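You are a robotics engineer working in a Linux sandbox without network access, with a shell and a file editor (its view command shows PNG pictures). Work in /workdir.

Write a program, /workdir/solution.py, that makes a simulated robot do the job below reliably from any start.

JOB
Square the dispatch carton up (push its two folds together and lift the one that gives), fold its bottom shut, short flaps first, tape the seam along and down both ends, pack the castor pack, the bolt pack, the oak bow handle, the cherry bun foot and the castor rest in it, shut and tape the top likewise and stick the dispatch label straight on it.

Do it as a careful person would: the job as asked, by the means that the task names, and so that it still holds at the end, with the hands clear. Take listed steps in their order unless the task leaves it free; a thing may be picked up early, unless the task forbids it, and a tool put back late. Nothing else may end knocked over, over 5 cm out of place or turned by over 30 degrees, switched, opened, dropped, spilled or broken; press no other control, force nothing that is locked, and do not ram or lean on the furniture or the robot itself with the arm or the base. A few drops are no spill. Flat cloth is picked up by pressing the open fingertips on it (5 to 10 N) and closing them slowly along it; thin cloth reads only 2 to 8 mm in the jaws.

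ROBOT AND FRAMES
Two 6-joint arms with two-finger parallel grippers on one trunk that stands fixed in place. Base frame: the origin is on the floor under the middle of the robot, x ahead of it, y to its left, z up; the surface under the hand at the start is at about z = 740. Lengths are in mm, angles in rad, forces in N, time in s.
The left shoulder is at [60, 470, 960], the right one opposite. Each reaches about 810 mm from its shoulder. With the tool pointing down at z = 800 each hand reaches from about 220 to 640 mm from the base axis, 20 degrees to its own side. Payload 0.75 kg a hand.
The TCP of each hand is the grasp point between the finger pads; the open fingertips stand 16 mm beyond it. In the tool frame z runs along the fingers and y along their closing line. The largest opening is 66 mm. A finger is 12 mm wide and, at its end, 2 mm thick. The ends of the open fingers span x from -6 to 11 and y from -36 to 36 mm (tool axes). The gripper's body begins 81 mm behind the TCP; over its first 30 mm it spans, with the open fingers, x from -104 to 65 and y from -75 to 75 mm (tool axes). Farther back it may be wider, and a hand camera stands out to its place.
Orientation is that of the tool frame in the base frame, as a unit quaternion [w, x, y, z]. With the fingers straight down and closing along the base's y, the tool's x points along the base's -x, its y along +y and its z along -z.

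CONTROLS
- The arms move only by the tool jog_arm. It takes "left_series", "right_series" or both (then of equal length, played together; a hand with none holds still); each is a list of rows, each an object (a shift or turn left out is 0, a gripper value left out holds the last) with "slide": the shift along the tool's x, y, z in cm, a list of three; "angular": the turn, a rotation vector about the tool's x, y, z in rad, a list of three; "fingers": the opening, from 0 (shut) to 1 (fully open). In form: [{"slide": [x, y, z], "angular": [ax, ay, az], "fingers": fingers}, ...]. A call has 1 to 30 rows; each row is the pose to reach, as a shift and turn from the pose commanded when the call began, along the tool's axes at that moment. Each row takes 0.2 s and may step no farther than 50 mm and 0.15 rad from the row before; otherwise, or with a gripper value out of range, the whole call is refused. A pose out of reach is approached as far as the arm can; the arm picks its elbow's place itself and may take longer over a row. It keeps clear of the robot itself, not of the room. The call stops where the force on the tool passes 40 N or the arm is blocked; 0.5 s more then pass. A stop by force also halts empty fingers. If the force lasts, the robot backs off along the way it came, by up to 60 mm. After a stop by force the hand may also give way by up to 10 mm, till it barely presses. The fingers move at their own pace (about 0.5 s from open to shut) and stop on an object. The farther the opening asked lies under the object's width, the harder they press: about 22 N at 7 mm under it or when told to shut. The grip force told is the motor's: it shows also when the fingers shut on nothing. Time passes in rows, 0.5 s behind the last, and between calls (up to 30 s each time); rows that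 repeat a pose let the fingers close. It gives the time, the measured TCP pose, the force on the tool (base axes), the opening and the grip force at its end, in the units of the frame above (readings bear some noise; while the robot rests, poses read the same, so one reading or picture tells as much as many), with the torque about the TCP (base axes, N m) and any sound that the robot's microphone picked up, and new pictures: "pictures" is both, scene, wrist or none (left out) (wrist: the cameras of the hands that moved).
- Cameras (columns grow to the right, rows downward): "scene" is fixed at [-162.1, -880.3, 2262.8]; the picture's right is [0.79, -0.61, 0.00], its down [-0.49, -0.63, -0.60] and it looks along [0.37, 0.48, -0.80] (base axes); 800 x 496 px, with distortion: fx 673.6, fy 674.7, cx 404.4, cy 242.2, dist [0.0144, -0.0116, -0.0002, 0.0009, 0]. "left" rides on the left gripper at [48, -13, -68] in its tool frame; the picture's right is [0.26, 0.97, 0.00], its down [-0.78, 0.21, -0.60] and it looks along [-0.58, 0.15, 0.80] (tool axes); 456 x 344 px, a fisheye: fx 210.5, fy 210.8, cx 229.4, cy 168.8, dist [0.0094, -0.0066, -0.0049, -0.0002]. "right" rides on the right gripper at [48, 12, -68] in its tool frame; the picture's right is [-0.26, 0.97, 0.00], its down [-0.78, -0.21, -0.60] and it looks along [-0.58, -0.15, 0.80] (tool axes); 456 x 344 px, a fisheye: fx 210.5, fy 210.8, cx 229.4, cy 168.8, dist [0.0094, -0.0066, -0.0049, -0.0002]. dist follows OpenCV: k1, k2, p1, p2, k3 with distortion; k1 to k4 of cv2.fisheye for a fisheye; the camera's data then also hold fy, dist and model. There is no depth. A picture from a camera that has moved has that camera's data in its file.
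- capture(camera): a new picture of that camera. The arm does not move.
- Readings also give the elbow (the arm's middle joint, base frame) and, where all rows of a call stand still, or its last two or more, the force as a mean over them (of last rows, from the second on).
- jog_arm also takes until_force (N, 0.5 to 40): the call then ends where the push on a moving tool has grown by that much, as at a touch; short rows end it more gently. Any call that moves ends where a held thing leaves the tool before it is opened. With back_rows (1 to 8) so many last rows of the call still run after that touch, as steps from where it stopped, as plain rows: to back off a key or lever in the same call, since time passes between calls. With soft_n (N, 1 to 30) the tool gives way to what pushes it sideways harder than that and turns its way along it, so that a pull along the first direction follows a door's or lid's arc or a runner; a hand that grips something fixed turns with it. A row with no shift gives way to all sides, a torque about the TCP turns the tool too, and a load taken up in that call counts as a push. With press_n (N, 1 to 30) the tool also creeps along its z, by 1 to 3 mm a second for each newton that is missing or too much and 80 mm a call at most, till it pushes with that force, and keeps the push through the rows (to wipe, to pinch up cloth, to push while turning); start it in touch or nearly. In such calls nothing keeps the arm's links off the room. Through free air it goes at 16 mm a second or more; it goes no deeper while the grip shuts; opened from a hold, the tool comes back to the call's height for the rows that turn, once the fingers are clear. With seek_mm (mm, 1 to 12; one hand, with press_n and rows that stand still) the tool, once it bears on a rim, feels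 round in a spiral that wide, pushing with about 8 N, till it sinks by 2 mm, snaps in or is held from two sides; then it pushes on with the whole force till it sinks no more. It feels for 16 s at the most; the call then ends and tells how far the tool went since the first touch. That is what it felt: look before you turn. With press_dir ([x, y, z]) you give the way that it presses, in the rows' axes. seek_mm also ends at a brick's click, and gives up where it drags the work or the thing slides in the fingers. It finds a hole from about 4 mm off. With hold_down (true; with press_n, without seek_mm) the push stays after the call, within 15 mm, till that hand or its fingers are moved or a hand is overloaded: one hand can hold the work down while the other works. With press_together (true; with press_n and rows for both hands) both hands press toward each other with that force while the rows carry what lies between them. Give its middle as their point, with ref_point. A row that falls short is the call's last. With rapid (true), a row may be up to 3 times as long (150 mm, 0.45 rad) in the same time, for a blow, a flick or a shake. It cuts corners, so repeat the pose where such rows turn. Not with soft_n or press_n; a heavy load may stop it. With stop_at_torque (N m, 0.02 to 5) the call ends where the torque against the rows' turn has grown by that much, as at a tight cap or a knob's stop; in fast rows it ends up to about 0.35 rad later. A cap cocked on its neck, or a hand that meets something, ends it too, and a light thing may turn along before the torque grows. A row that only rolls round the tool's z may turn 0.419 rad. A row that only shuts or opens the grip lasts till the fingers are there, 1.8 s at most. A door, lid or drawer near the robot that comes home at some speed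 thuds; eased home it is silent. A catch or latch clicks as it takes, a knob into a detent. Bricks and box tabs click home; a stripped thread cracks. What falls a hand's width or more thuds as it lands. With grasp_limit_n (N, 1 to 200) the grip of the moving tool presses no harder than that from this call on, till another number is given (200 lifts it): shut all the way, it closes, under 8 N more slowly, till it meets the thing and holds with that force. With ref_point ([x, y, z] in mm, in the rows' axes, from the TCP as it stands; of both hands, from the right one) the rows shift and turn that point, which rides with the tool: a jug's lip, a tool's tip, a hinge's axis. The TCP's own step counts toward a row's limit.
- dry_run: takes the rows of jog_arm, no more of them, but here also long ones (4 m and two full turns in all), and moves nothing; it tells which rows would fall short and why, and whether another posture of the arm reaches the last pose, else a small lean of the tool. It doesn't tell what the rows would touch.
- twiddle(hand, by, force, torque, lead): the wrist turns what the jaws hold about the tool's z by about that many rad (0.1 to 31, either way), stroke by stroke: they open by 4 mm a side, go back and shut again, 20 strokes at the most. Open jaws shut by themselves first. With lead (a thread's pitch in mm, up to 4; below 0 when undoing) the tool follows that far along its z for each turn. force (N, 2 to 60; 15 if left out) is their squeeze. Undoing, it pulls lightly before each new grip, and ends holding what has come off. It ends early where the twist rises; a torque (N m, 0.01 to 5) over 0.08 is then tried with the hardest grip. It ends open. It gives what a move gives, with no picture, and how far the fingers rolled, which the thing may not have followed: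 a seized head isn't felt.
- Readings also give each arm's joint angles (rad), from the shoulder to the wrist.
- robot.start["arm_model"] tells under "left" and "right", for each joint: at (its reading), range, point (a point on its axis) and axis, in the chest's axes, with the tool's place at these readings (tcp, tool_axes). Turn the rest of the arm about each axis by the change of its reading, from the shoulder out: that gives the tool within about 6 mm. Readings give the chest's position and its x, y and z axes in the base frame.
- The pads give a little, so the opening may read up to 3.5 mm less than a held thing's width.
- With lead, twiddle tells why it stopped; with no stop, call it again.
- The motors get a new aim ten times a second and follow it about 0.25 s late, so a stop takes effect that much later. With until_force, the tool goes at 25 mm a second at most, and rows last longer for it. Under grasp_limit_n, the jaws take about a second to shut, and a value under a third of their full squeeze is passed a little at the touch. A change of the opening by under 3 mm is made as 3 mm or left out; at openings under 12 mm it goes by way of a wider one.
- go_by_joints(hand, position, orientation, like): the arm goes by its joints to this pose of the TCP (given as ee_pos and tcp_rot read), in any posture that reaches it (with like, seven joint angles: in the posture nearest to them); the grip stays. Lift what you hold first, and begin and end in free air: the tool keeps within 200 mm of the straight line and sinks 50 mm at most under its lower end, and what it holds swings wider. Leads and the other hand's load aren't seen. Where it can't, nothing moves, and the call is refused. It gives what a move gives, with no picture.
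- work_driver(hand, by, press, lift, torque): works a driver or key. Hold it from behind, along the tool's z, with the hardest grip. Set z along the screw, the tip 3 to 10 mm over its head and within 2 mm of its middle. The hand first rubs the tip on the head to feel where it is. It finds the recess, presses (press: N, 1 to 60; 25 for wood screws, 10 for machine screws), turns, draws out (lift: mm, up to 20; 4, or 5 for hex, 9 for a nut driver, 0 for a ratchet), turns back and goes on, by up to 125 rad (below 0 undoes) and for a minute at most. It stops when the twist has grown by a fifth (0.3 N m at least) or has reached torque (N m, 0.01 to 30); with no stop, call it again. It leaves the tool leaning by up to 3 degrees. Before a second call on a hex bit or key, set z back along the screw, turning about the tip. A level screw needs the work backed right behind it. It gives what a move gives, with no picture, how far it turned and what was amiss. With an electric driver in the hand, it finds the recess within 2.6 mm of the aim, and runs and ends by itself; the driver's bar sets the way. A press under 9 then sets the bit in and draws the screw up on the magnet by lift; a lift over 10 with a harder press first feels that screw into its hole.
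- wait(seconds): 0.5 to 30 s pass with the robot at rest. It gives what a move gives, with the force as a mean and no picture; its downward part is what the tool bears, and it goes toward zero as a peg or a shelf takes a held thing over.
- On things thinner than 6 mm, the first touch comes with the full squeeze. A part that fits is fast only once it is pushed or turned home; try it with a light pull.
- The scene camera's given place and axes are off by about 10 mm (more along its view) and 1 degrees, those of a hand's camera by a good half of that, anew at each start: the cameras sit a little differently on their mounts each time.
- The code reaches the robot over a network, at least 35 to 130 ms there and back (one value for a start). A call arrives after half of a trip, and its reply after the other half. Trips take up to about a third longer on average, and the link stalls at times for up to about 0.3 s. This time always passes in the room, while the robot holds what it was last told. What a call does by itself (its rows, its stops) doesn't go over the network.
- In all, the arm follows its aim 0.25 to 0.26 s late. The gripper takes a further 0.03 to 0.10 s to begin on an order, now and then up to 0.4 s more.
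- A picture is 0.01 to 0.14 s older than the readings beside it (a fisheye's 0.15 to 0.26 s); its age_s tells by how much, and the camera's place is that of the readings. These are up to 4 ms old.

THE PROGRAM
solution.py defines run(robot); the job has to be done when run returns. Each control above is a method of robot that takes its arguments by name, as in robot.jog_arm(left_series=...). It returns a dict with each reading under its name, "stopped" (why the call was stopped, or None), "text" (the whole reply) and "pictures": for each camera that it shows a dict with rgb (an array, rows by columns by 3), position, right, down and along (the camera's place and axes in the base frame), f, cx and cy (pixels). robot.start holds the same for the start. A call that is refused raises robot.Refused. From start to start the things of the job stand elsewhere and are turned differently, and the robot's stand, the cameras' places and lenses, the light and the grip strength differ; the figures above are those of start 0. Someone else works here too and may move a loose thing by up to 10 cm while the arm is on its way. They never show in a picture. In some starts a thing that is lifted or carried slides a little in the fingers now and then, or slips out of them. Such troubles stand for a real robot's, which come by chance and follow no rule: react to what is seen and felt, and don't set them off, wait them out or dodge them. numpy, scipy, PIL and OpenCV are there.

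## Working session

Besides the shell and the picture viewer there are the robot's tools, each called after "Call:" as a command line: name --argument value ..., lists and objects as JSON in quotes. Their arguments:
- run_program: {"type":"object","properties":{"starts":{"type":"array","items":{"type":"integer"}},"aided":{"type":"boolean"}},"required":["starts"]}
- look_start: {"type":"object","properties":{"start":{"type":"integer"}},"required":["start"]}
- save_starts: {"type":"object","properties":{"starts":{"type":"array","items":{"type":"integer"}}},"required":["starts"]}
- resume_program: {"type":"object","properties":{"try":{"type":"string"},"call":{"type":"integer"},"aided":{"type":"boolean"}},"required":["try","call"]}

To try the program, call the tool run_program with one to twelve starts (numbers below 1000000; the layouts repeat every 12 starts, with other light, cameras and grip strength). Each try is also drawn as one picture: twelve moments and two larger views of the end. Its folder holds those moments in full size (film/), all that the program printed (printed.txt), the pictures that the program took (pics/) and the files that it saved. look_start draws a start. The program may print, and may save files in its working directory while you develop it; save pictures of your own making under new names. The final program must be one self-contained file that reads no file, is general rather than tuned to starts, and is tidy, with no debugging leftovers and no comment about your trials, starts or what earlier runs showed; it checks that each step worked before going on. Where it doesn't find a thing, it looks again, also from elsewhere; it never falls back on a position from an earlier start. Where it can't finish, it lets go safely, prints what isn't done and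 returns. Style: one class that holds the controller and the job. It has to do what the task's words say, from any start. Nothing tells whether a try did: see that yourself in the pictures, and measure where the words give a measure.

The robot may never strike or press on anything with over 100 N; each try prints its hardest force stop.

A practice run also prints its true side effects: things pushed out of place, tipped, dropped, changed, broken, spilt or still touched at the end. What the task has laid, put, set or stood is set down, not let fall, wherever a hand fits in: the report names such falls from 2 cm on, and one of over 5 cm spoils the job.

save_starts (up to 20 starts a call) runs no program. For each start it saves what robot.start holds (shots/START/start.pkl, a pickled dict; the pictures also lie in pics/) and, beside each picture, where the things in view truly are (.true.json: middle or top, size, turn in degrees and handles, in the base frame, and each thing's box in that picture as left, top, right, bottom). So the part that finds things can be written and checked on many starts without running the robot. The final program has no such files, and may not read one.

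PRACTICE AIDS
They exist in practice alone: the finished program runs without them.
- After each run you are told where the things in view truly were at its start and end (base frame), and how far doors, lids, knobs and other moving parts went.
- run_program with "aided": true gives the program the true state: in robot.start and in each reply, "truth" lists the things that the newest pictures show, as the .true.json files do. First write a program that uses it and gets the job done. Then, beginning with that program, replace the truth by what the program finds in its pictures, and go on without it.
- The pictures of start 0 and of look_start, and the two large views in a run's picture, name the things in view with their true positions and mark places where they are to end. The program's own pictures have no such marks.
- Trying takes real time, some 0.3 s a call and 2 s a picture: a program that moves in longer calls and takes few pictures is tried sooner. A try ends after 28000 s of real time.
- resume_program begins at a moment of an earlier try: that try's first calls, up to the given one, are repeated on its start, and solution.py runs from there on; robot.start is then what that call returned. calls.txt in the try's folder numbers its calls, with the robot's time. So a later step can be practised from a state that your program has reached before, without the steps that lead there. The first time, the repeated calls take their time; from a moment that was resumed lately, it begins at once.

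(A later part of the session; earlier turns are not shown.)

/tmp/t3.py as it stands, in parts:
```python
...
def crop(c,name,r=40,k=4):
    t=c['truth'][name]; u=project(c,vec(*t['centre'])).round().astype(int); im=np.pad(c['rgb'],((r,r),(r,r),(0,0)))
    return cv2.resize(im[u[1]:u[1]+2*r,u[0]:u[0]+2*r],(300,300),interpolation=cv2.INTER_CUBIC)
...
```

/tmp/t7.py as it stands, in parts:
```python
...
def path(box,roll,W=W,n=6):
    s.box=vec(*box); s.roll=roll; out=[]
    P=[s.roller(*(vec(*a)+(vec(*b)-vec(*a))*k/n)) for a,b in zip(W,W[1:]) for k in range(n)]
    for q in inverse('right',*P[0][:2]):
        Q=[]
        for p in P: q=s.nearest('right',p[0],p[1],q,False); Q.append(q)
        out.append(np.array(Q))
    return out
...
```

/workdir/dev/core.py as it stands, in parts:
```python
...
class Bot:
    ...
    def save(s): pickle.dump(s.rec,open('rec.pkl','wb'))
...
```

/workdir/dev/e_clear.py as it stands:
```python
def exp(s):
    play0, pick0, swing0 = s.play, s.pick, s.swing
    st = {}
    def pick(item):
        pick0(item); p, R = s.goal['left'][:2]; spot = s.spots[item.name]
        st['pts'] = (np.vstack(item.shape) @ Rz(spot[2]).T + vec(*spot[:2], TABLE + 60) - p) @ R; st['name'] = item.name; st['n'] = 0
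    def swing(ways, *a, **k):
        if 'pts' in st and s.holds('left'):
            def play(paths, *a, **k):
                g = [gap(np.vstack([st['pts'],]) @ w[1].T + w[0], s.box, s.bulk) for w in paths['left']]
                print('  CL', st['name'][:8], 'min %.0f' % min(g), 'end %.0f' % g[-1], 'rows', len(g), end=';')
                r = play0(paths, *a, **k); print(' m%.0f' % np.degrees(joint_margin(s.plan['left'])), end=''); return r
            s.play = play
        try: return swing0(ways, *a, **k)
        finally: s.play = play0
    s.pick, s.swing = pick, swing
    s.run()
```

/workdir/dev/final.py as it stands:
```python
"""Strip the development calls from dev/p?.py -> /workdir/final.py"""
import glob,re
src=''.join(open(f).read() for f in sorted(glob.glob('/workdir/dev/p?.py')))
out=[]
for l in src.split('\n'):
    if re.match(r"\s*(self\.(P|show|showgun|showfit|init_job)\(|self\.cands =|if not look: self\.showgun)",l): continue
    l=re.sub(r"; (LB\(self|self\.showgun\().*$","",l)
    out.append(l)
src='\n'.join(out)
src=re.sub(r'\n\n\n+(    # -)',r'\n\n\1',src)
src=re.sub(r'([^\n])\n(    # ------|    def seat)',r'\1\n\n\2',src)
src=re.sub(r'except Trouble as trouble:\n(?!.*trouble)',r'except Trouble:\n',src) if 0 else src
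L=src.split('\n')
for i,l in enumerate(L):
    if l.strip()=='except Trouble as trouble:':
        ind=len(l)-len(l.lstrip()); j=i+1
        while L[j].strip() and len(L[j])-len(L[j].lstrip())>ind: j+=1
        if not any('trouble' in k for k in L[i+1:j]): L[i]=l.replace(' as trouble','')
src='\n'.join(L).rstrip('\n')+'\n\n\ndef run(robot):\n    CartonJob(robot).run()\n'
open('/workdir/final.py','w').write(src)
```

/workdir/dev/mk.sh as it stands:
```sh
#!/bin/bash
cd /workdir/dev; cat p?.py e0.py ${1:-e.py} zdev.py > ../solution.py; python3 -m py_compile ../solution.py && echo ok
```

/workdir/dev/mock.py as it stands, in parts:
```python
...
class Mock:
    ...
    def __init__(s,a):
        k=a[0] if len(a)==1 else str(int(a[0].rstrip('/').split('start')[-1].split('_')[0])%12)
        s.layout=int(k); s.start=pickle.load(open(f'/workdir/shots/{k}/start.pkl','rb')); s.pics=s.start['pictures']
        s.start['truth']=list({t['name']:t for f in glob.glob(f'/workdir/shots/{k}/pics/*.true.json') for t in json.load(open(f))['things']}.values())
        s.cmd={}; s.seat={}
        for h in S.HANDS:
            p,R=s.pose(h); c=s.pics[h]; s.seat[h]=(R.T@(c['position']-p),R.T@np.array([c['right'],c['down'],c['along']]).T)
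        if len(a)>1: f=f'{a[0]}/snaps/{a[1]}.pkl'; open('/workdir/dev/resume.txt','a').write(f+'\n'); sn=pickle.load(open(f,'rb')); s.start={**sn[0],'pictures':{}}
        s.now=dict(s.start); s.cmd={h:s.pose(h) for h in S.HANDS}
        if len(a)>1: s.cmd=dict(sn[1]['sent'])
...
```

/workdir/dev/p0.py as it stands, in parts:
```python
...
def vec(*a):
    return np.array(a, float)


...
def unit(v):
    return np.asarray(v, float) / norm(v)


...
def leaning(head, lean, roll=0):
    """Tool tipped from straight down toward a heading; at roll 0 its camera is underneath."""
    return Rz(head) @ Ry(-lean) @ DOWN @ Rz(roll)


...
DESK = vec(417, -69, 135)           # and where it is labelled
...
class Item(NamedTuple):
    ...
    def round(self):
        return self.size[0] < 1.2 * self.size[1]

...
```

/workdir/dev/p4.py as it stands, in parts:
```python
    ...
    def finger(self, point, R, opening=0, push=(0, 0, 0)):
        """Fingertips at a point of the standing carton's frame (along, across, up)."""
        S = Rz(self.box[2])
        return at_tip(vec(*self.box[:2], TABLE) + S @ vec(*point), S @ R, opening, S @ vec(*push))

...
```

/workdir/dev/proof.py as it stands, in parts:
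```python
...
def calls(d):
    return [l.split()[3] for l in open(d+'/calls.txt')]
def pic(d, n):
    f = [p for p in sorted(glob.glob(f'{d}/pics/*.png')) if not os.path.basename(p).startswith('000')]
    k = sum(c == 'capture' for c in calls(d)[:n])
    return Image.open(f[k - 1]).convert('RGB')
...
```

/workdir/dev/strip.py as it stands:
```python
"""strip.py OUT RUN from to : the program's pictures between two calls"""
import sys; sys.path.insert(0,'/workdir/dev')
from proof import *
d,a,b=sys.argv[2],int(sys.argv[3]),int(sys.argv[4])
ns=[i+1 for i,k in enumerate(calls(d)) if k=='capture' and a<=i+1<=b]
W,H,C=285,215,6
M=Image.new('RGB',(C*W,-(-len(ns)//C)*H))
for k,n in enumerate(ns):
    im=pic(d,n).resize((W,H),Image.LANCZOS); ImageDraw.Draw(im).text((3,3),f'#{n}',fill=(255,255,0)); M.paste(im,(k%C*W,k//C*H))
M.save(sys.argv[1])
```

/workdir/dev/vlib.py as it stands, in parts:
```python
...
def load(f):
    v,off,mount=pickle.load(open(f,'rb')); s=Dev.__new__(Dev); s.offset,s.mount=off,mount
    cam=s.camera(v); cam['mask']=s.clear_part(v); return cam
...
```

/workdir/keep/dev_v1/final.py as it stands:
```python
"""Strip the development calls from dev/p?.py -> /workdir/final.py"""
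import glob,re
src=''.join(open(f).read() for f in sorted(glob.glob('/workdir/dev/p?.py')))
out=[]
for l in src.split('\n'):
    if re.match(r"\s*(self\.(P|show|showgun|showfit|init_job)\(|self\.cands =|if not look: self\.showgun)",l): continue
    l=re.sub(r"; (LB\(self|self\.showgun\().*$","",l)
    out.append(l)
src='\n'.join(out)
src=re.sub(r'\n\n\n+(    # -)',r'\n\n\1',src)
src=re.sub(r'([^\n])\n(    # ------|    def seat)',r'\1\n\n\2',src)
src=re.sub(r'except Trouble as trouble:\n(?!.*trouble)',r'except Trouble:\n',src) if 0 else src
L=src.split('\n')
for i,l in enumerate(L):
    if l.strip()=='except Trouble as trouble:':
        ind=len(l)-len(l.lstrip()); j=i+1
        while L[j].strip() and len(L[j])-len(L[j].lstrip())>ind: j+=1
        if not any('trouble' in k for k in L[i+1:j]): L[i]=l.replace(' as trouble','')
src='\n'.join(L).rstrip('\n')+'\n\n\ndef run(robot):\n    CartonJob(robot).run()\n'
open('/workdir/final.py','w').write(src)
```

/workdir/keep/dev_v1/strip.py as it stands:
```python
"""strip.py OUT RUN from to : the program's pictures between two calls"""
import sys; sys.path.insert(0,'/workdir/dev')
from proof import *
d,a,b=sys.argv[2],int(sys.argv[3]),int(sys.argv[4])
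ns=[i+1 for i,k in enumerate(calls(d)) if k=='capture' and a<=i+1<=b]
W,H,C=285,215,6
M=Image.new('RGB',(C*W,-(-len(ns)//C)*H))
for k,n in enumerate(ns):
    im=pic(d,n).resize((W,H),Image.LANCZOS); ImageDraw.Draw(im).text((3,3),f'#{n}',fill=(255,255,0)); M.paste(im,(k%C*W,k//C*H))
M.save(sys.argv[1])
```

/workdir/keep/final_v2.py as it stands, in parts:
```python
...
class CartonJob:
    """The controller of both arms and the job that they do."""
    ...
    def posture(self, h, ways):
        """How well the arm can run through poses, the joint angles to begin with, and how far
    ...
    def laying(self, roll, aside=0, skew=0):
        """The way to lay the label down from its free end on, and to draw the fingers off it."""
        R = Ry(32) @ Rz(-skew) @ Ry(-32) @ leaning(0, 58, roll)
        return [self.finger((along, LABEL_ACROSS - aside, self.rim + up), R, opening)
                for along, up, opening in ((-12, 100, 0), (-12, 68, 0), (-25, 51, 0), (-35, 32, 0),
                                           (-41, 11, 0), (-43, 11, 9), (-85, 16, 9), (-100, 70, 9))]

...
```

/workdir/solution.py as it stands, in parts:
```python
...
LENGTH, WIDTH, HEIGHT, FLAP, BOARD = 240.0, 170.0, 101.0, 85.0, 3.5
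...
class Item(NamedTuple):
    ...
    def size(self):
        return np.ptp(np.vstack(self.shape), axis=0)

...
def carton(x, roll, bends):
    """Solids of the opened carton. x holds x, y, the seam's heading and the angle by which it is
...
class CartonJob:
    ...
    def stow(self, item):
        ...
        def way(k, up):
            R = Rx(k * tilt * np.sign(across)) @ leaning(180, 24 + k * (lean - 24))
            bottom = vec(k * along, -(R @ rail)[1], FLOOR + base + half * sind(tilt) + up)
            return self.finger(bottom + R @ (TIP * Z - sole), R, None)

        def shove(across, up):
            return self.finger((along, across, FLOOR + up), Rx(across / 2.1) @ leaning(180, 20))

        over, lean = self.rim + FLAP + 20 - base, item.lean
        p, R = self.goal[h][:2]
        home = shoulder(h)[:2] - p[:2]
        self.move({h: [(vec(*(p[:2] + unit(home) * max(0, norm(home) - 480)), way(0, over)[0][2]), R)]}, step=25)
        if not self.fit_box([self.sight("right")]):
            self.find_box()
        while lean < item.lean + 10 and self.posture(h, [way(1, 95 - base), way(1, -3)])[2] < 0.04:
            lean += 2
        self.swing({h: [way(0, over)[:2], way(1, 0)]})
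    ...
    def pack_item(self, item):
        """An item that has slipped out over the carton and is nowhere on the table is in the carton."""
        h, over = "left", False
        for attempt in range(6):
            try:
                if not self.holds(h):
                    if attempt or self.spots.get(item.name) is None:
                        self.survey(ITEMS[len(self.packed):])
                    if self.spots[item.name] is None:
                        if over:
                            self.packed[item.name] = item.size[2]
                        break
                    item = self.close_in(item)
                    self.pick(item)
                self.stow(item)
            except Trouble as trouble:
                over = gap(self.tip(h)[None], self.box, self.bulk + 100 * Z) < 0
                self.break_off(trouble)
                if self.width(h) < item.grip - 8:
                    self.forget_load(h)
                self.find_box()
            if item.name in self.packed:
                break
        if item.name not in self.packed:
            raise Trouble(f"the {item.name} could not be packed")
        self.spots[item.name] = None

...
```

```bash
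cd /workdir && cat > /tmp/reach.py <<'E'
import sys,pickle,numpy as np
sys.path.insert(0,'/workdir'); import importlib.util
sp=importlib.util.spec_from_file_location('S','/workdir/keep/final_v2.py'); S=importlib.util.module_from_spec(sp); sp.loader.exec_module(S)
from types import SimpleNamespace as NS
st=pickle.load(open('/workdir/shots/11/start.pkl','rb'))
j=S.CartonJob(NS(start=st)); j.roll=0
print('LABEL_ACROSS',S.LABEL_ACROSS,j.rim)
def ok(lean,turn=0):
    d=lambda a,up:j.finger((a,S.LABEL_ACROSS,j.rim+5+up),S.leaning(180+turn,lean))
    return j.posture('left',[d(5,30),d(-48,12),d(-48,0),d(48,0)])[2]
def lay():
    return max(j.posture('right',j.laying(r))[2] for r in (90,-90)), min(j.posture('right',j.laying(r))[2] for r in (90,-90))
u=S.unit(S.vec(375,-606))
for head in (127,135,143):
  for d in (-40,-20,0,10,20,30,40):
    j.box=S.vec(*(S.DESK[:2]+d*u),head)
    print(head,d,j.box[:2].round(),*['%d:%.2f'%(l,ok(l)) for l in (36,38,40,42,45)],'lay %.2f %.2f'%lay())
E
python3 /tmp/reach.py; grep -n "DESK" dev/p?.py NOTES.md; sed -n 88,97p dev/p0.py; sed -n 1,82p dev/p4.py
```

```text
LABEL_ACROSS 43.0 104.0
127 -40 [396. -35.] 36:0.25 38:0.25 40:0.25 42:0.25 45:0.25 lay 0.25 0.25
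127 -20 [406. -52.] 36:0.25 38:0.25 40:0.25 42:0.25 45:0.25 lay 0.25 0.25
127 0 [417. -69.] 36:0.25 38:0.25 40:0.25 42:0.25 45:0.25 lay 0.25 0.25
127 10 [422. -78.] 36:0.21 38:0.24 40:0.25 42:0.25 45:0.25 lay 0.25 0.25
127 20 [428. -86.] 36:0.14 38:0.18 40:0.21 42:0.24 45:0.25 lay 0.25 0.25
127 30 [433. -95.] 36:-8.59 38:0.09 40:0.14 42:0.18 45:0.22 lay 0.25 0.25
127 40 [ 438. -103.] 36:-8.63 38:-8.61 40:0.03 42:0.10 45:0.16 lay 0.25 0.25
135 -40 [396. -35.] 36:0.25 38:0.25 40:0.25 42:0.25 45:0.25 lay 0.25 0.25
135 -20 [406. -52.] 36:0.25 38:0.25 40:0.25 42:0.25 45:0.25 lay 0.25 0.25
135 0 [417. -69.] 36:0.22 38:0.25 40:0.25 42:0.25 45:0.25 lay 0.25 0.25
135 10 [422. -78.] 36:0.15 38:0.19 40:0.22 42:0.25 45:0.25 lay 0.25 0.25
135 20 [428. -86.] 36:-0.01 38:0.11 40:0.15 42:0.19 45:0.22 lay 0.25 0.25
135 30 [433. -95.] 36:-8.63 38:-8.61 40:0.06 42:0.11 45:0.16 lay 0.25 0.25
135 40 [ 438. -103.] 36:-8.69 38:-8.66 40:-8.64 42:-8.62 45:0.08 lay 0.25 0.25
143 -40 [396. -35.] 36:0.25 38:0.25 40:0.25 42:0.25 45:0.25 lay 0.18 0.18
143 -20 [406. -52.] 36:0.25 38:0.25 40:0.25 42:0.25 45:0.25 lay 0.17 0.17
143 0 [417. -69.] 36:0.15 38:0.19 40:0.22 42:0.24 45:0.25 lay 0.15 0.15
143 10 [422. -78.] 36:0.01 38:0.11 40:0.15 42:0.18 45:0.22 lay 0.13 0.13
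143 20 [428. -86.] 36:-8.65 38:-8.63 40:0.05 42:0.11 45:0.16 lay 0.11 0.11
143 30 [433. -95.] 36:-8.70 38:-8.68 40:-8.65 42:-8.64 45:0.07 lay 0.08 0.08
143 40 [ 438. -103.] 36:-8.77 38:-8.73 40:-8.71 42:-8.68 45:-8.66 lay 0.03 0.03
dev/p0.py:330:DESK = vec(417, -69, 135)           # and where it is labelled
dev/p8.py:46:            self.bring_to(DESK)
STIFFNESS = vec(72, 250, 227, 70, 160, 22)                  # N m / rad
FRICTION = np.radians([0.25, 0.6, 0.58, 0.25, 0.18, 0.4])   # lag behind the command
SAG = np.radians([0, 0.13, 0.15, 0.85, 0.5, 0])             # per N m of own weight
FLEX = np.radians([0, 0, 0, 1.1, 0.5, 0])                   # per N m, unseen by the motors
HAND_OUTLINE = np.array([(x, y * s, z) for s in (-1, 1) for x, y, z in (
    (0, 36, 16), (0, 45, -35), (0, 75, -81), (0, 75, -115), (-104, 25, -81), (-104, 25, -125),
    (65, 25, -65), (65, 25, -110), (0, 35, -200))], float)


def shoulder(hand):

    # ------------------------------------------------------------ carrying the carton

    def both(self, *ways, **options):
        """Move through waypoints that are each given for the same hands."""
        return self.move({h: [w[h] for w in ways] for h in ways[0]}, **options)

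    def carry(self, stages, spot, tilt, opening, bearing=110, force=7):
        """Press both hands on the end walls, at a spot (across, up), and take the carton through
        stages (middle, heading, roll about the seam, push downward). The hands turn with the
        carton, but not beyond a bearing."""
        def hand(h, spin, stage, force=0, out=0, up=0):
            middle, head, roll, down = stage
            a, b, c = (Rz(head) @ Rx(roll)).T
            inward = -SIDE[h] * a
            R = axes(inward * cosd(tilt) + c * sind(tilt), spin * np.cross(c, inward))
            R = Rz(min(0, bearing - head)) @ R
            tip = middle - inward * (LENGTH / 2 + 3 + out) + spot[0] * b + spot[1] * c + up * Z
            return at_tip(tip, R, opening, force * inward - down * Z)

        def route(h, spin):
            return [hand(h, spin, stages[0], out=35, up=50)] + [hand(h, spin, stage) for stage in stages]

        def merit(h, spin):
            lowest = min((p + HAND_OUTLINE @ R.T)[:, 2].min() for p, R, *_ in route(h, spin))
            return self.posture(h, route(h, spin))[0] + min(0, lowest - TABLE - 55) / 100

        def hands(stage, **how):
            return {h: hand(h, spins[h], stage, **how) for h in HANDS}

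        spins = {h: max((1, -1), key=lambda spin: merit(h, spin)) for h in HANDS}
        self.swing({h: route(h, spins[h]) for h in HANDS})
        self.both(hands(stages[0], out=20))
        self.both(hands(stages[0]), hands(stages[0], force=force), step=10)
        if (abs(norm((self.tip("left") - self.tip("right"))[:2]) - LENGTH - 2 * BOARD) > 16
                or max(self.pose(h)[0][2] - self.goal[h][0][2] for h in HANDS) > 20):
            raise Trouble("the hands did not meet the carton's ends")
        if stages[-1][2] != self.roll:
            self.expect(stages[-1][2] % 360)
        self.both(*[hands(stage, force=force) for stage in stages[1:-1]], step=25)
        self.both(hands(stages[-1], force=force), step=8)
        self.box = vec(*stages[-1][0][:2], stages[-1][1])
        self.both(hands(stages[-1]), hands(stages[-1], out=15), hands(stages[-1], out=30, up=40), step=15)

    def blend(self, place, k, height):
        """Middle and heading of the carton a part of the way to another place."""
        x, y, head = self.box + k * (place - self.box)
        return vec(x, y, TABLE + height), head

    def tumble(self):
        """Tip the carton a quarter turn away from the robot, over an edge that stays on the
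        table, and bring it back to MIDDLE."""
        start = self.roll
        ahead, edge, spot, tilt = {90: (440, vec(0, -88, REACH), (52, 0), 8),
                                   180: (418, vec(0, 88, REACH), (-32, 0), 8),
                                   270: (425, vec(0, 88, -53), (-52, 42), -14)}[start]
        pivot = vec(ahead, MIDDLE[1], TABLE)
        arc = [(pivot - Rz(90) @ Rx(roll) @ edge, 90, roll) for roll in range(start, start + 91, 10)]
        before, after = arc[0][0][2] - TABLE, arc[-1][0][2] - TABLE
        stages = [(*self.blend(vec(*arc[0][0][:2], 90), k, before + up), start, 0)
                  for k, up in ((0, 0), (0, 8), (0.5, 8), (1, 8))]
        stages += [(*stage, 1.5) for stage in arc]
        stages += [(vec(x, MIDDLE[1], TABLE + after + up), 90, start + 90, 0)
                   for x, up in ((arc[-1][0][0], 6), (MIDDLE[0], 6), (MIDDLE[0], 0))]
        self.carry(stages, spot, tilt, 44)
        self.find_box()

    def turn_to(self, roll):
        for _ in range(6):
            if self.roll == roll:
                return
            self.insist(self.tumble)
        raise Trouble("the carton could not be turned over")

    def shift(self, place, bearing):
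        """Slide the standing carton to another place."""
        spot, tilt = (-22, 8) if self.roll else (38, -14)
        stages = [(*self.blend(place, k, CENTRE_HEIGHT[self.roll] + up), self.roll, 0)
                  for k, up in ((0, 0), (0, 8), (0.33, 8), (0.67, 8), (1, 8), (1, 0))]
        self.carry(stages, (0, spot), tilt, 0, bearing)
        self.find_box()
```

```bash
cd /workdir && python3 - <<'E'
import sys; sys.path.insert(0,'/workdir/dev'); from ed import *
sub('p0','DESK = vec(417, -69, 135) ','DESK = vec(405, -50, 134) ')
sub('p6','self.rim + FLAP + 20 - base','self.rim + FLAP + 55 - base')
sub('p6','''                        if over:
                            self.packed[item.name] = item.size[2]
''','''                        if over:
                            self.packed[item.name] = item.size[2]
                            self.flaws.append(f"the {item.name} was not set down; it fell out over the carton")
''')
sub('p6','''"""An item that has slipped out over the carton and is nowhere on the table is in the carton."""''','''"""Where an item has slipped out over the carton and is nowhere on the table, packing goes on."""''')
E
sh dev/mk.sh e_clear.py; for k in 0 1 2 3 4 5 6 7 8 9 10 11; do python3 dev/mock.py $k | tr '\n' ' ' | sed 's/  CL //g; s/rows //g' | cut -c1-260; echo; done; cp keep/final_v2.py solution.py
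```

```text
ok
castor p min 64 end 64 11; m33bolt pac min 55 end 56 8; m36oak bow  min 61 end 61 8; m34cherry b min 61 end 61 10; m35castor r min 47 end 47 11; m38The carton is packed, taped and labelled. real 13 s, sim 702 s 

castor p min 64 end 64 10; m33bolt pac min 54 end 56 10; m36oak bow  min 61 end 61 12; m34cherry b min 61 end 61 11; m35castor r min 42 end 47 10; m38The carton is packed, taped and labelled. real 14 s, sim 722 s 

castor p min 64 end 64 14; m33bolt pac min 54 end 56 11; m36oak bow  min 61 end 61 8; m34cherry b min 61 end 61 9; m35castor r min 46 end 47 11; m38The carton is packed, taped and labelled. real 14 s, sim 687 s 

castor p min 60 end 60 16; m33bolt pac min 55 end 56 8; m36oak bow  min 61 end 61 12; m34cherry b min 61 end 61 6; m35castor r min 44 end 47 10; m38The carton is packed, taped and labelled. real 14 s, sim 689 s 

castor p min 64 end 64 8; m33bolt pac min 52 end 52 10; m36oak bow  min 61 end 61 11; m34cherry b min 61 end 61 6; m35castor r min 47 end 47 9; m38The carton is packed, taped and labelled. real 14 s, sim 698 s 

castor p min 64 end 64 16; m33bolt pac min 55 end 56 14; m36oak bow  min 61 end 61 12; m34cherry b min 61 end 61 12; m35castor r min 44 end 47 10; m38The carton is packed, taped and labelled. real 14 s, sim 696 s 

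castor p min 60 end 60 22; m33bolt pac min 55 end 56 9; m36oak bow  min 58 end 61 9; m34cherry b min 61 end 61 12; m35castor r min 46 end 47 9; m38The carton is packed, taped and labelled. real 14 s, sim 706 s 

castor p min 64 end 64 10; m33bolt pac min 56 end 56 7; m36oak bow  min 61 end 61 14; m34cherry b min 61 end 61 8; m35castor r min 42 end 47 8; m38The carton is packed, taped and labelled. real 14 s, sim 691 s 

castor p min 60 end 60 10; m33bolt pac min 55 end 56 14; m36oak bow  min 61 end 61 15; m34cherry b min 61 end 61 13; m35castor r min 43 end 47 10; m38The carton is packed, taped and labelled. real 14 s, sim 730 s 

castor p min 60 end 60 16; m33bolt pac min 56 end 56 12; m36oak bow  min 61 end 61 12; m34cherry b min 61 end 61 8; m35castor r min 41 end 47 8; m38The carton is packed, taped and labelled. real 14 s, sim 715 s 

castor p min 60 end 60 8; m33bolt pac min 56 end 56 14; m36oak bow  min 54 end 61 12; m34cherry b min 61 end 61 6; m35castor r min 47 end 47 12; m38The carton is packed, taped and labelled. real 13 s, sim 695 s 

castor p min 60 end 60 16; m33bolt pac min 56 end 56 8; m36oak bow  min 60 end 60 7; m34cherry b min 61 end 61 12; m35castor r min 44 end 47 10; m38The carton is packed, taped and labelled. real 13 s, sim 699 s 
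```

```bash
cd /workdir && python3 - <<'E'
import sys; sys.path.insert(0,'/workdir/dev')
from proof import *
M=Image.new('RGB',(1800,500))
def caps(d): return [i+1 for i,k in enumerate(calls(d)) if k=='capture']
print([n for n in caps('runs/103_start83') if 200<n<270])
print([n for n in caps('runs/108_start95') if 200<n<270])
E
python3 dev/strip.py /tmp/s.png runs/103_start83 222 240
```

```text
[204, 209, 226, 235, 237, 242, 251, 256, 265]
[204, 209, 226, 231, 237, 238, 240, 242, 244, 246, 248, 250, 252, 257, 266]
```

View /tmp/s.png

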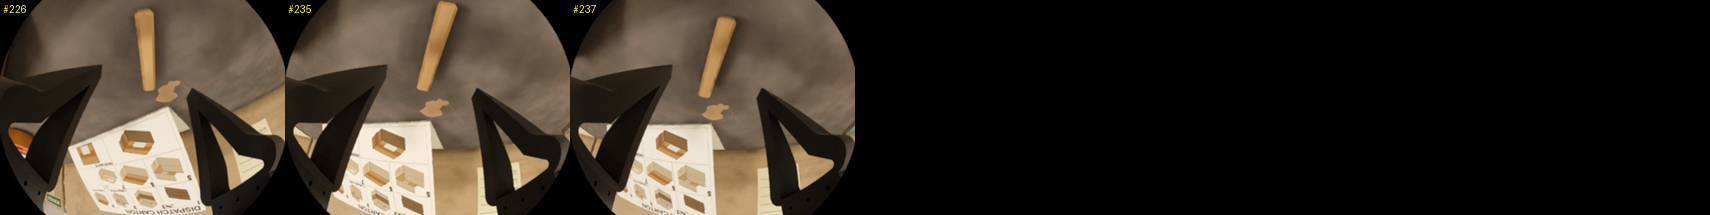

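```bash
cd /workdir && python3 - <<'E'
import sys; sys.path.insert(0,'/workdir/dev')
from proof import *
L=[('runs/108_start95',231),('runs/103_start83',242)]
import glob
def caps(d): return [i+1 for i,k in enumerate(calls(d)) if k=='capture']
for d in ['runs/108_start87','runs/108_start88','runs/108_start89','runs/108_start94']:
    c=[n for n in caps(d) if 222<n<245]; print(d,c); L.append((d,c[1]))
M=Image.new('RGB',(1800,900))
for k,(d,n) in enumerate(L):
    im=pic(d,n).crop((110,170,310,320)).resize((600,450),Image.LANCZOS); ImageDraw.Draw(im).text((3,3),f'{d} #{n}',fill=(255,255,0)); M.paste(im,(k%3*600,k//3*450))
M.save('/tmp/s.png')
E
```

```text
runs/108_start87 [226, 235, 240]
runs/108_start88 [226, 235, 240]
runs/108_start89 [226, 235, 240]
runs/108_start94 [224, 233, 238]
```

View /tmp/s.png

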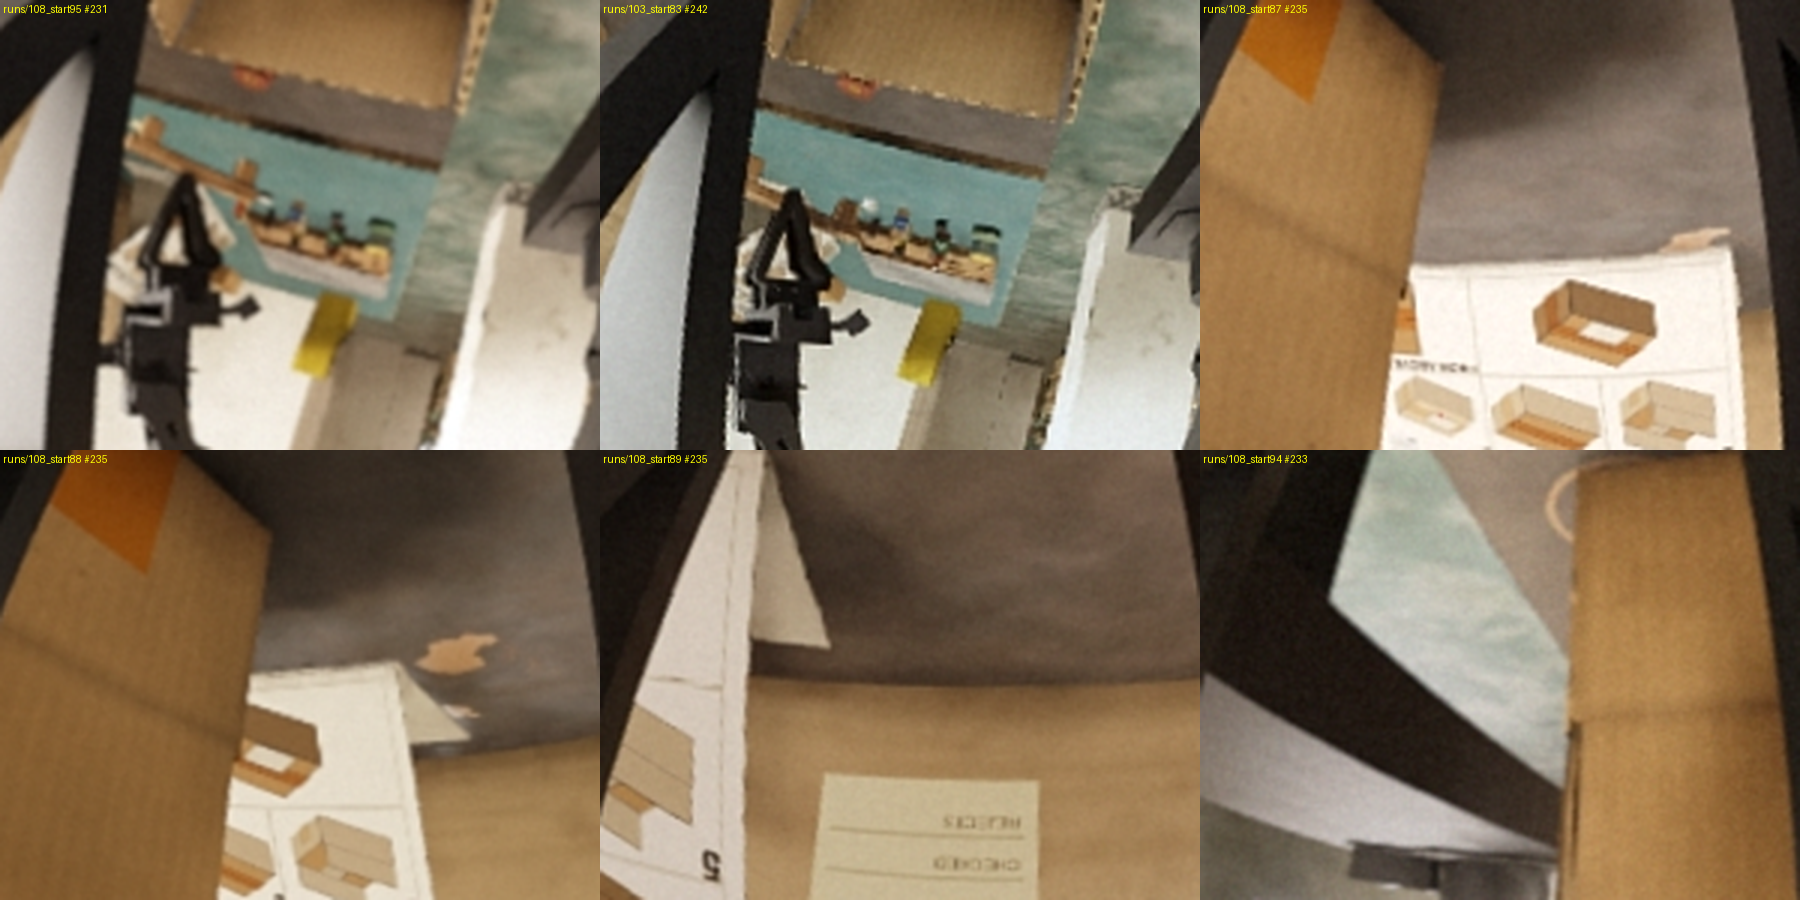

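```bash
cd /workdir && for d in runs/09[0-9]_* runs/10[0-4]_*; do [ -f $d/log.txt ] && grep -H "   grip" $d/log.txt; done | sed 's/runs\///; s/\/log.txt://' | python3 -c "
import sys,re,numpy as np
R=[]
for l in sys.stdin:
    m=re.findall(r'-?\d+\.?\d*',l.split('grip')[1]); R.append((l.split()[0],*map(float,m)))
z=np.array([r[5] for r in R]); print(len(R),np.percentile(z,[0,5,25,50,75,95,100]))
for r in sorted(R,key=lambda r:-r[5])[:8]: print(r)
for r in R:
    if r[1]<20 and int(r[0].split('start')[1])%12==11: print('L11',r)
"; grep -h "   down" runs/097*/log.txt runs/104*/log.txt | awk '{print $NF}' | tr -d ']' | sort -n | awk '{a[NR]=$1} END{print NR,a[1],a[int(NR/4)],a[int(NR/2)],a[int(3*NR/4)],a[NR]}'
```

```text
148 [-5.1   -3.1   -2.025 -0.2    1.125  2.865  3.7  ]
('097_start66', 47.9, 6.5, 3.1, -1.1, 3.7)
('104_start75', 48.0, 7.9, 4.5, 0.6, 3.6)
('092_start58', 48.0, 7.5, 3.7, -2.0, 3.5)
('097_start63', 48.1, 7.3, 3.7, 0.1, 3.4)
('092_start59', 15.4, 7.9, 2.8, -2.0, 3.3)
('092_start51', 47.7, 6.4, 3.0, 1.9, 3.2)
('097_start65', 0.0, 0.0, 4.3, 0.5, 3.1)
('092_start56', 47.8, 8.3, 3.3, 0.1, 2.9)
L11 ('092_start59', 15.4, 7.9, 2.8, -2.0, 3.3)
L11 ('097_start71', 15.6, 6.4, 3.3, -0.3, 2.4)
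L11 ('097_start71', 0.0, 0.0, 3.4, -2.1, -0.3)
74 -2.3 0.3 1.2 3.5 41.4
```

```bash
cd /workdir && for s in 85 86 91 92; do cat runs/108_start$s/printed.txt | cut -c1-140; done; awk '$2>215 && $2<240' runs/108_start85/calls.txt | tr '\n' ';'; echo; awk '$2>585 && $2<612' runs/108_start86/calls.txt | tr '\n' ';'; echo;  awk '$2>670 && $2<700' runs/108_start91/calls.txt | tr '\n' ';'; cat dev/p5.py
```

```text
Setback at 228 s: a move ended early: stopped in row 25 (right hand): the held thing left the tool; the commanded pose is now the measured o
The carton is packed, taped and labelled.
Setback at 601 s: a move ended early: stopped in row 17 (right hand): the held thing left the tool; the commanded pose is now the measured o
The carton is packed, taped and labelled.
Setback at 686 s: a move ended early: the arm fell short.
The carton is packed, taped and labelled.
The carton is packed, taped and labelled.
107 216.9 s jog_arm;108 217.0 s capture;109 218.4 s jog_arm;110 218.5 s capture;111 220.3 s jog_arm;112 221.8 s jog_arm;113 227.5 s jog_arm;114 229.5 s jog_arm;115 230.2 s go_by_joints;116 231.0 s go_by_joints;117 233.6 s jog_arm;118 233.7 s capture;119 233.8 s capture;120 235.8 s jog_arm;121 235.9 s capture;
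303 586.6 s jog_arm;304 586.7 s capture;305 591.8 s jog_arm;306 591.9 s capture;307 593.5 s jog_arm;308 593.5 s capture;309 595.2 s jog_arm;310 596.9 s jog_arm;311 601.2 s jog_arm;312 604.2 s jog_arm;313 605.0 s go_by_joints;314 605.7 s go_by_joints;315 608.5 s jog_arm;316 608.6 s capture;317 608.6 s capture;318 610.9 s jog_arm;319 610.9 s capture;
342 670.3 s jog_arm;343 672.5 s jog_arm;344 677.1 s jog_arm;345 677.2 s capture;346 680.5 s jog_arm;347 682.1 s jog_arm;348 683.1 s jog_arm;349 684.5 s jog_arm;350 685.7 s jog_arm;351 690.6 s jog_arm;352 691.4 s go_by_joints;353 692.2 s go_by_joints;354 695.8 s jog_arm;355 695.9 s capture;356 696.0 s capture;357 697.8 s jog_arm;358 697.9 s capture;359 698.0 s capture;    # ------------------------------------------------------------ taping

    def locate(self, cams, model, x, tint, span, turn):
        """Pose of a thing on the table within a span and a turn from x, and how well it fits."""
        if self.roll is not None:
            cams = [dict(cam, mask=cam["mask"] * ~fill(cam, self.solids, 5)) for cam in cams]
        if span > 40:
            x = search(cams, model, x, tint, span, np.arange(-turn, turn + 1, 8))
        x = search(cams, model, x, tint, 30, range(-8, 9, 4))
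        return fit(cams, model, x, tint, vec(20, 20, 10, 10)[:len(x)], (8, 4, 3), 5)

    def find_thing(self, name, model, tint, places):
        """Look for a thing of the table's right part at one place after the other."""
        for x, y in places:
            eye = vec(np.clip(x - 40, 330, 500), y, 1090)
            cams = self.peek(vec(x, y, TABLE + 40), {"right": eye}, 18)
            spot, share = max((self.locate(cams, model, vec(x + ahead, y, 0), tint, 120, 48)
                               for ahead in (-70, 70)), key=lambda found: found[1])
            self.P('   find', name, spot, share)
            if share > 0.65:
                return spot
        raise Trouble(f"the {name} was not found")

    def find_gun(self):
        return self.find_thing("tape gun", gun_solids, TAN, ((450, -350), (540, -330), (380, -400), (480, -480)))

    def gun_ways(self, gun):
        """The poses that grip the lying gun's handle and raise it. Held level it would droop in a
        weak grip, so its nose stays on the table till it points well down."""
        def ways(turn):
            C, back = Rz(gun[2] + turn), max(0, gun[0] - 450)
            return [(vec(*gun[:2], TABLE) + C @ vec(-back * pitch / 50, 0, 186 * sind(pitch) + 23 * cosd(pitch) + up),
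                     C @ leaning(0, 33 - pitch, 180)) for pitch, up in [*((p, 0) for p in range(0, 51, 5)), (50, 100)]]

        def merit(turn):
            _, q, margin = self.posture("right", ways(turn)[::-1])
            return min(0.1, margin) - abs(turn) / 1000 - (q is None or q[4] < 0)

        return ways(max(range(-16, 9, 4), key=merit))

    def take_gun(self):
        h, gun = "right", self.find_gun()
        ways = self.gun_ways(gun)
        self.swing({h: [(ways[0][0] + 130 * Z - 30 * X, ways[0][1], 48), *ways]}, hold=1)
        for up in (68, 0):
            seen, share = self.locate([self.sight(h)], gun_solids, gun, TAN, 30, 0)
            self.P('   near', seen - gun, share)
            if share < 0.45 or norm(seen[:2] - gun[:2]) > 15:
                raise Trouble("the tape gun is not where it was")
            if up:
                gun, ways = seen, self.gun_ways(seen)
            p, R = ways[0]
            self.move({h: [(p + up * (Z - X / 3), R)]}, step=20)
        self.grip({h: 0}, 4)
        if abs(self.width(h) - HANDLE) > 5:
            self.grip({h: 48})
            raise Trouble("the tape gun's handle was missed")
        self.gun_rest, self.gun_park = self.gun_rest or (p - 5 * X, R), ways[-1]
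        self.load[h] = (5.5, R.T @ Rz(gun[2]) @ vec(55, 20, 0))
        self.hold_gun_at(GUN_GRIP)
        self.move({h: ways[1:]}, step=15)
        self.measure_gun()

    @staticmethod
    def gun_in_tool(x):
        """Place and axes of the gripped gun: x tells how far it has slid ahead and across, its
        angle to the fingers, and how far it has rocked and rolled between their pads."""
        A = Ry(x[2]) @ np.column_stack([Z, -Y, X]) @ Rz(x[3]) @ Rx(x[4])
        return A @ vec(x[0], 0, x[1]), A

    def hold_gun_at(self, x):
        p, A = self.gun_in_tool(x)
        self.gun, self.gun_grip = (p + A @ ROLLER, A), x
        self.contact["right"], self.carried["right"] = self.gun[0], p + GUN_OUTLINE @ A.T

    def measure_gun(self, pressed=False):
        """See by its handle and the hub of its roll how the gun sits in the fingers, in which it slides
        and swivels; tells where on the carton the roller is. While pressed it also rocks in the pads."""
        def model(x):
            p, A = self.gun_in_tool(x)
            return [p + HUB @ A.T, p + STOCK @ A.T]

        if self.width("right") < HANDLE / 2:
            raise Trouble("the tape gun has slipped out")
        cam, x, best = self.seat(self.look("right")), self.gun_grip, 0.6
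        cam["mask"] = lens_circle(cam) * (np.indices(cam["rgb"].shape[:2])[0] < cam["cy"] + 40)
        for ahead, swivel, rock in ((0, 0, 0), (0, 0, 7), (0, 0, -7), (0, 0, 12), (0, -10, 0), (0, 10, 0), (12, 0, 0),
                                    (0, -20, 0), (0, 20, 0)):
            seen, share = fit([cam], model, self.gun_grip + (ahead, 0, swivel, rock, 0), RED,
                              vec(1, 0.5, 5, 2, 2 if abs(rock) > 5 else 0.1), (16, 8, 4), 3)
            if share > best:
                x, best = seen, share
            if best > 0.85:
                break
        if not pressed:
            self.hold_gun_at(np.r_[x[:4], 0])
        elif x is self.gun_grip:
            raise Trouble("the tape gun is wrenched in the hand")
        elif abs(x[3] - self.gun_grip[3]) < 6:
            self.hold_gun_at(np.r_[x[:3], self.gun_grip[3:]])
        (p, R), (place, A) = self.pose("right"), self.gun_in_tool(x)
        self.P('   in hand', x, '%.2f' % best, self.on_box(p + R @ (place + A @ ROLLER))); self.showgun('measured')
        return self.on_box(p + R @ (place + A @ ROLLER))

    def put_gun_back(self):
        h, (p, R) = "right", self.gun_rest
        self.stand_aside("left")
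        self.swing({h: [(vec(p[0], min(p[1], -365), TABLE + 230), R), (p, R)]}, hold=1)
        self.measure_gun()
        self.move({h: [(p + 40 * Z, R)]}, step=20)
        self.move({h: [(p, R)]}, step=8)
        self.forget_load(h)
        self.grip({h: 0}, 2)
        self.grip({h: 50})
        self.gun_rest = None
        self.move({h: [(p + 40 * Z - 14 * X, R), (p + 150 * Z - 30 * X, R)]}, step=20)

    def roller(self, along, up, lean, push=(0, 0), across=0):
        """The gun with its roller over the seam; it leans forward and pushes (along, up)."""
        roller, A = self.gun
        S = Rz(self.box[2])
        R = S @ Rz(180) @ Ry(-lean) @ np.column_stack([-Z, X, -Y]) @ A.T
        p = vec(*self.box[:2], TABLE) + S @ vec(along, across, self.rim + up)
        return p - R @ roller, R, 0, S @ vec(push[0], 0, push[1])

    def roll_gun(self, *ways, step=10, across=0):
        self.move({"right": [self.roller(*way, across=across) for way in ways]}, step=step)
        self.showgun(ways[-1][:3])

    def start_tape(self):
        """Roll up the first end, ever harder till the tape is heard to unwind. The gun points at
        the wall, so that the push does not rock it in the fingers."""
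        for push, across in ((5, -2), (8, -6), (10, 4)):
            self.roll_gun((-153, -52, -53), step=20, across=across)
            self.roll_gun((-135, -51, -53), (-135, -50, -53, (push, 1)), across=across)
            before = len(self.heard)
            self.roll_gun((-135, -43, -53, (push, 3)), (-135, -2, -53, (push, 3)), across=across)
            if "rip" in self.heard[before:]:
                self.roll_gun((-135, 7, -40, (push - 2, 3)), (-134, 14, -20, (2, 3)))
                return
            self.roll_gun((-155, -15, -45), across=across)
            self.measure_gun()
        raise Trouble("the tape did not take")

    def cut_tape(self):
        """Roll down the last end, where the push swivels the gun sideways, and lean it back onto
        its blade. The tape is cut when a snap is the last that is heard of it."""
        extra = np.clip(15 - 0.45 * self.now["right_finger_force"], 0, 6)   # a weak grip lets the gun give way
        low = 1.5 * extra - 50
        self.roll_gun((135, -12, 62, (-9 - extra, -2)), (135, low + 2, 62, (-9 - extra, -2)), across=-6 - extra)
        before = len(self.heard)
        for lean, push in ((52, 7), (48, 7), (44, 7), (40, 7), (36, 7), (44, 10), (50, 10), (40, 10), (34, 10),
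                           (44, 13), (52, 13), (40, 13)):
            if self.heard[-1] != "snap" or (push == 7 and len(self.heard) == before):
                self.roll_gun((135, low, lean, (-push - extra, -1)), across=-6 - extra)
        self.roll_gun((165, low, 35), (170, 20, 30), step=20)
        return self.heard[-1] == "snap"

    def tape(self):
        """Up one end, along the seam and down the other end, while the left hand holds the flaps."""
        def astride(up, push=0):
            return self.finger((45 + up / 5, 0, self.rim + 6 + up), leaning(180, 33), FULL_OPEN, (0, 0, -push))

        def aside(up, push=0):
            return self.finger((45, -62, self.rim + 4 + up), Rx(35) @ leaning(180, 25), 0, (0, 0, -push))

        def roll(*ways, step=10):
            self.roll_gun(*ways, step=step)
            return self.measure_gun(pressed=True)

        course = [self.roller(*way) for way in (
            (-185, -10, -40), (-135, -52, -53), (-120, 16, -5), (-60, 13, 20), (60, 13, 25), (140, -5, 62),
            (135, -48, 62), (170, 20, 30))]
        if abs(self.gun_grip[2] - 55) > 12 or self.posture("right", course)[2] < -0.03:
            raise Trouble("the tape gun sits badly in the hand")
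        self.swing({"left": [astride(85), astride(0), aside(0)]})
        self.move({"left": [astride(50)]})
        self.make_up("left")
        self.move({"left": [astride(30, 2), astride(0, 9), astride(0, 14)]}, step=10)
        self.P('   astride %.0f' % self.on_box(self.tip("left"))[2])
        if not -10 < self.on_box(self.tip("left"))[2] < 20:
            raise Trouble("the flaps could not be held down")
        self.expect(self.roll, self.upper, (90, 90))
        self.swing({"right": course})
        self.measure_gun()
        self.start_tape()
        for up in (17, 22, 27, 32):
            if roll((-124, up, -5, (2, 0)))[2] > 8:
                break
        if roll((-114, 13, 5, (2, -8)), (-95, 13, 15, (2, -14)), (-65, 13, 20, (2, -14)))[0] < -110:
            raise Trouble("the roller has caught on the carton's edge")
        self.move({"left": [astride(0), astride(20), aside(25), aside(5)]}, step=20)
        self.move({"left": [aside(0, 4), aside(0, 15)]}, step=10)
        roll((0, 13, 22, (2, -14)), (20, 13, 23, (2, -14)), step=15)
        roll((60, 13, 25, (2, -13)), (100, 13, 35, (2, -11)), step=15)
        self.roll_gun((114, 13, 48, (2, -7)), (126, 12, 56, (2, -5)), (135, 4, 62, (1, -4)))
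        for lead in (0, 8, 16, 24, 32):
            if roll((136 + lead, -9, 62, (-1, -3)))[2] < -5:
                break
        cut = self.cut_tape()
        self.trim["left"] = np.zeros(6)
        self.move({"left": [aside(0), aside(30), aside(120)]}, step=25)
        if not cut:
            raise Trouble("the tape was not cut")

    def bare_spots(self):
        """How many spots along the seam and down both ends show in a picture, but not the tape's colour."""
        def model(x):
            return carton(np.r_[x, 0], self.roll, self.bends)

        self.find_box()
        S, top = Rz(self.box[2]), vec(*self.box[:2], TABLE + self.rim)
        cams = self.peek(top - 60 * Z, {h: top + S @ vec(235 * SIDE[h], 40, 130) for h in HANDS}, 10)
        cams += self.peek(top, {"left": top + S @ vec(50, 40, 220)})
        spots = [(along, 0, BOARD) for along in range(-85, 86, 17)]
        spots = vec(*spots, *((side * (LENGTH / 2 + BOARD), 0, -down) for side in (-1, 1) for down in (14, 23, 32)))
        glow = np.full(len(spots), np.nan)
        for cam in cams:
            x, share = fit([cam], model, self.box, TAN, vec(8, 8, 3), (12, 6, 3))
            S, top = Rz(x[2]), vec(*x[:2], TABLE + self.rim)
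            uv = project(cam, top + (spots[:, None] + np.outer((-45, -8, 8, 45), Y)) @ S.T)
            red, blue = (sample(tinted(cam["rgb"], tint), uv) for tint in (X, Z))
            colour = (red - blue) / (red + blue + 1)
            faces = (spots[:, 2] > 0) | (spots[:, 0] * ((cam["p"] - top) @ S[:, 0]) > LENGTH ** 2 / 3)
            seen = faces & (sample(cam["mask"], uv, 0) > 0).all(1)
            glow = np.fmax(glow, np.where(seen, colour[:, 1:3].min(1) - colour[:, ::3].mean(1), np.nan))
            self.P('   view', x - self.box, '%.2f' % share)
        self.P('   glow', (glow * 100).round())
        return int(np.sum(glow < 0.08))
```

```bash
cd /workdir && python3 dev/final.py && cp final.py solution.py && cp final.py keep/final_v3.py && diff keep/final_v2.py solution.py; awk 'length>120' solution.py | wc -l; python3 -m py_compile solution.py
```

```text
330c330
< DESK = vec(417, -69, 135)           # and where it is labelled
---
> DESK = vec(405, -50, 134)           # and where it is labelled
1647c1647
<         over, lean = self.rim + FLAP + 20 - base, item.lean
---
>         over, lean = self.rim + FLAP + 55 - base, item.lean
1676c1676
<         """An item that has slipped out over the carton and is nowhere on the table is in the carton."""
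---
>         """Where an item has slipped out over the carton and is nowhere on the table, packing goes on."""
1685a1686
>                             self.flaws.append(f"the {item.name} was not set down; it fell out over the carton")
0
```

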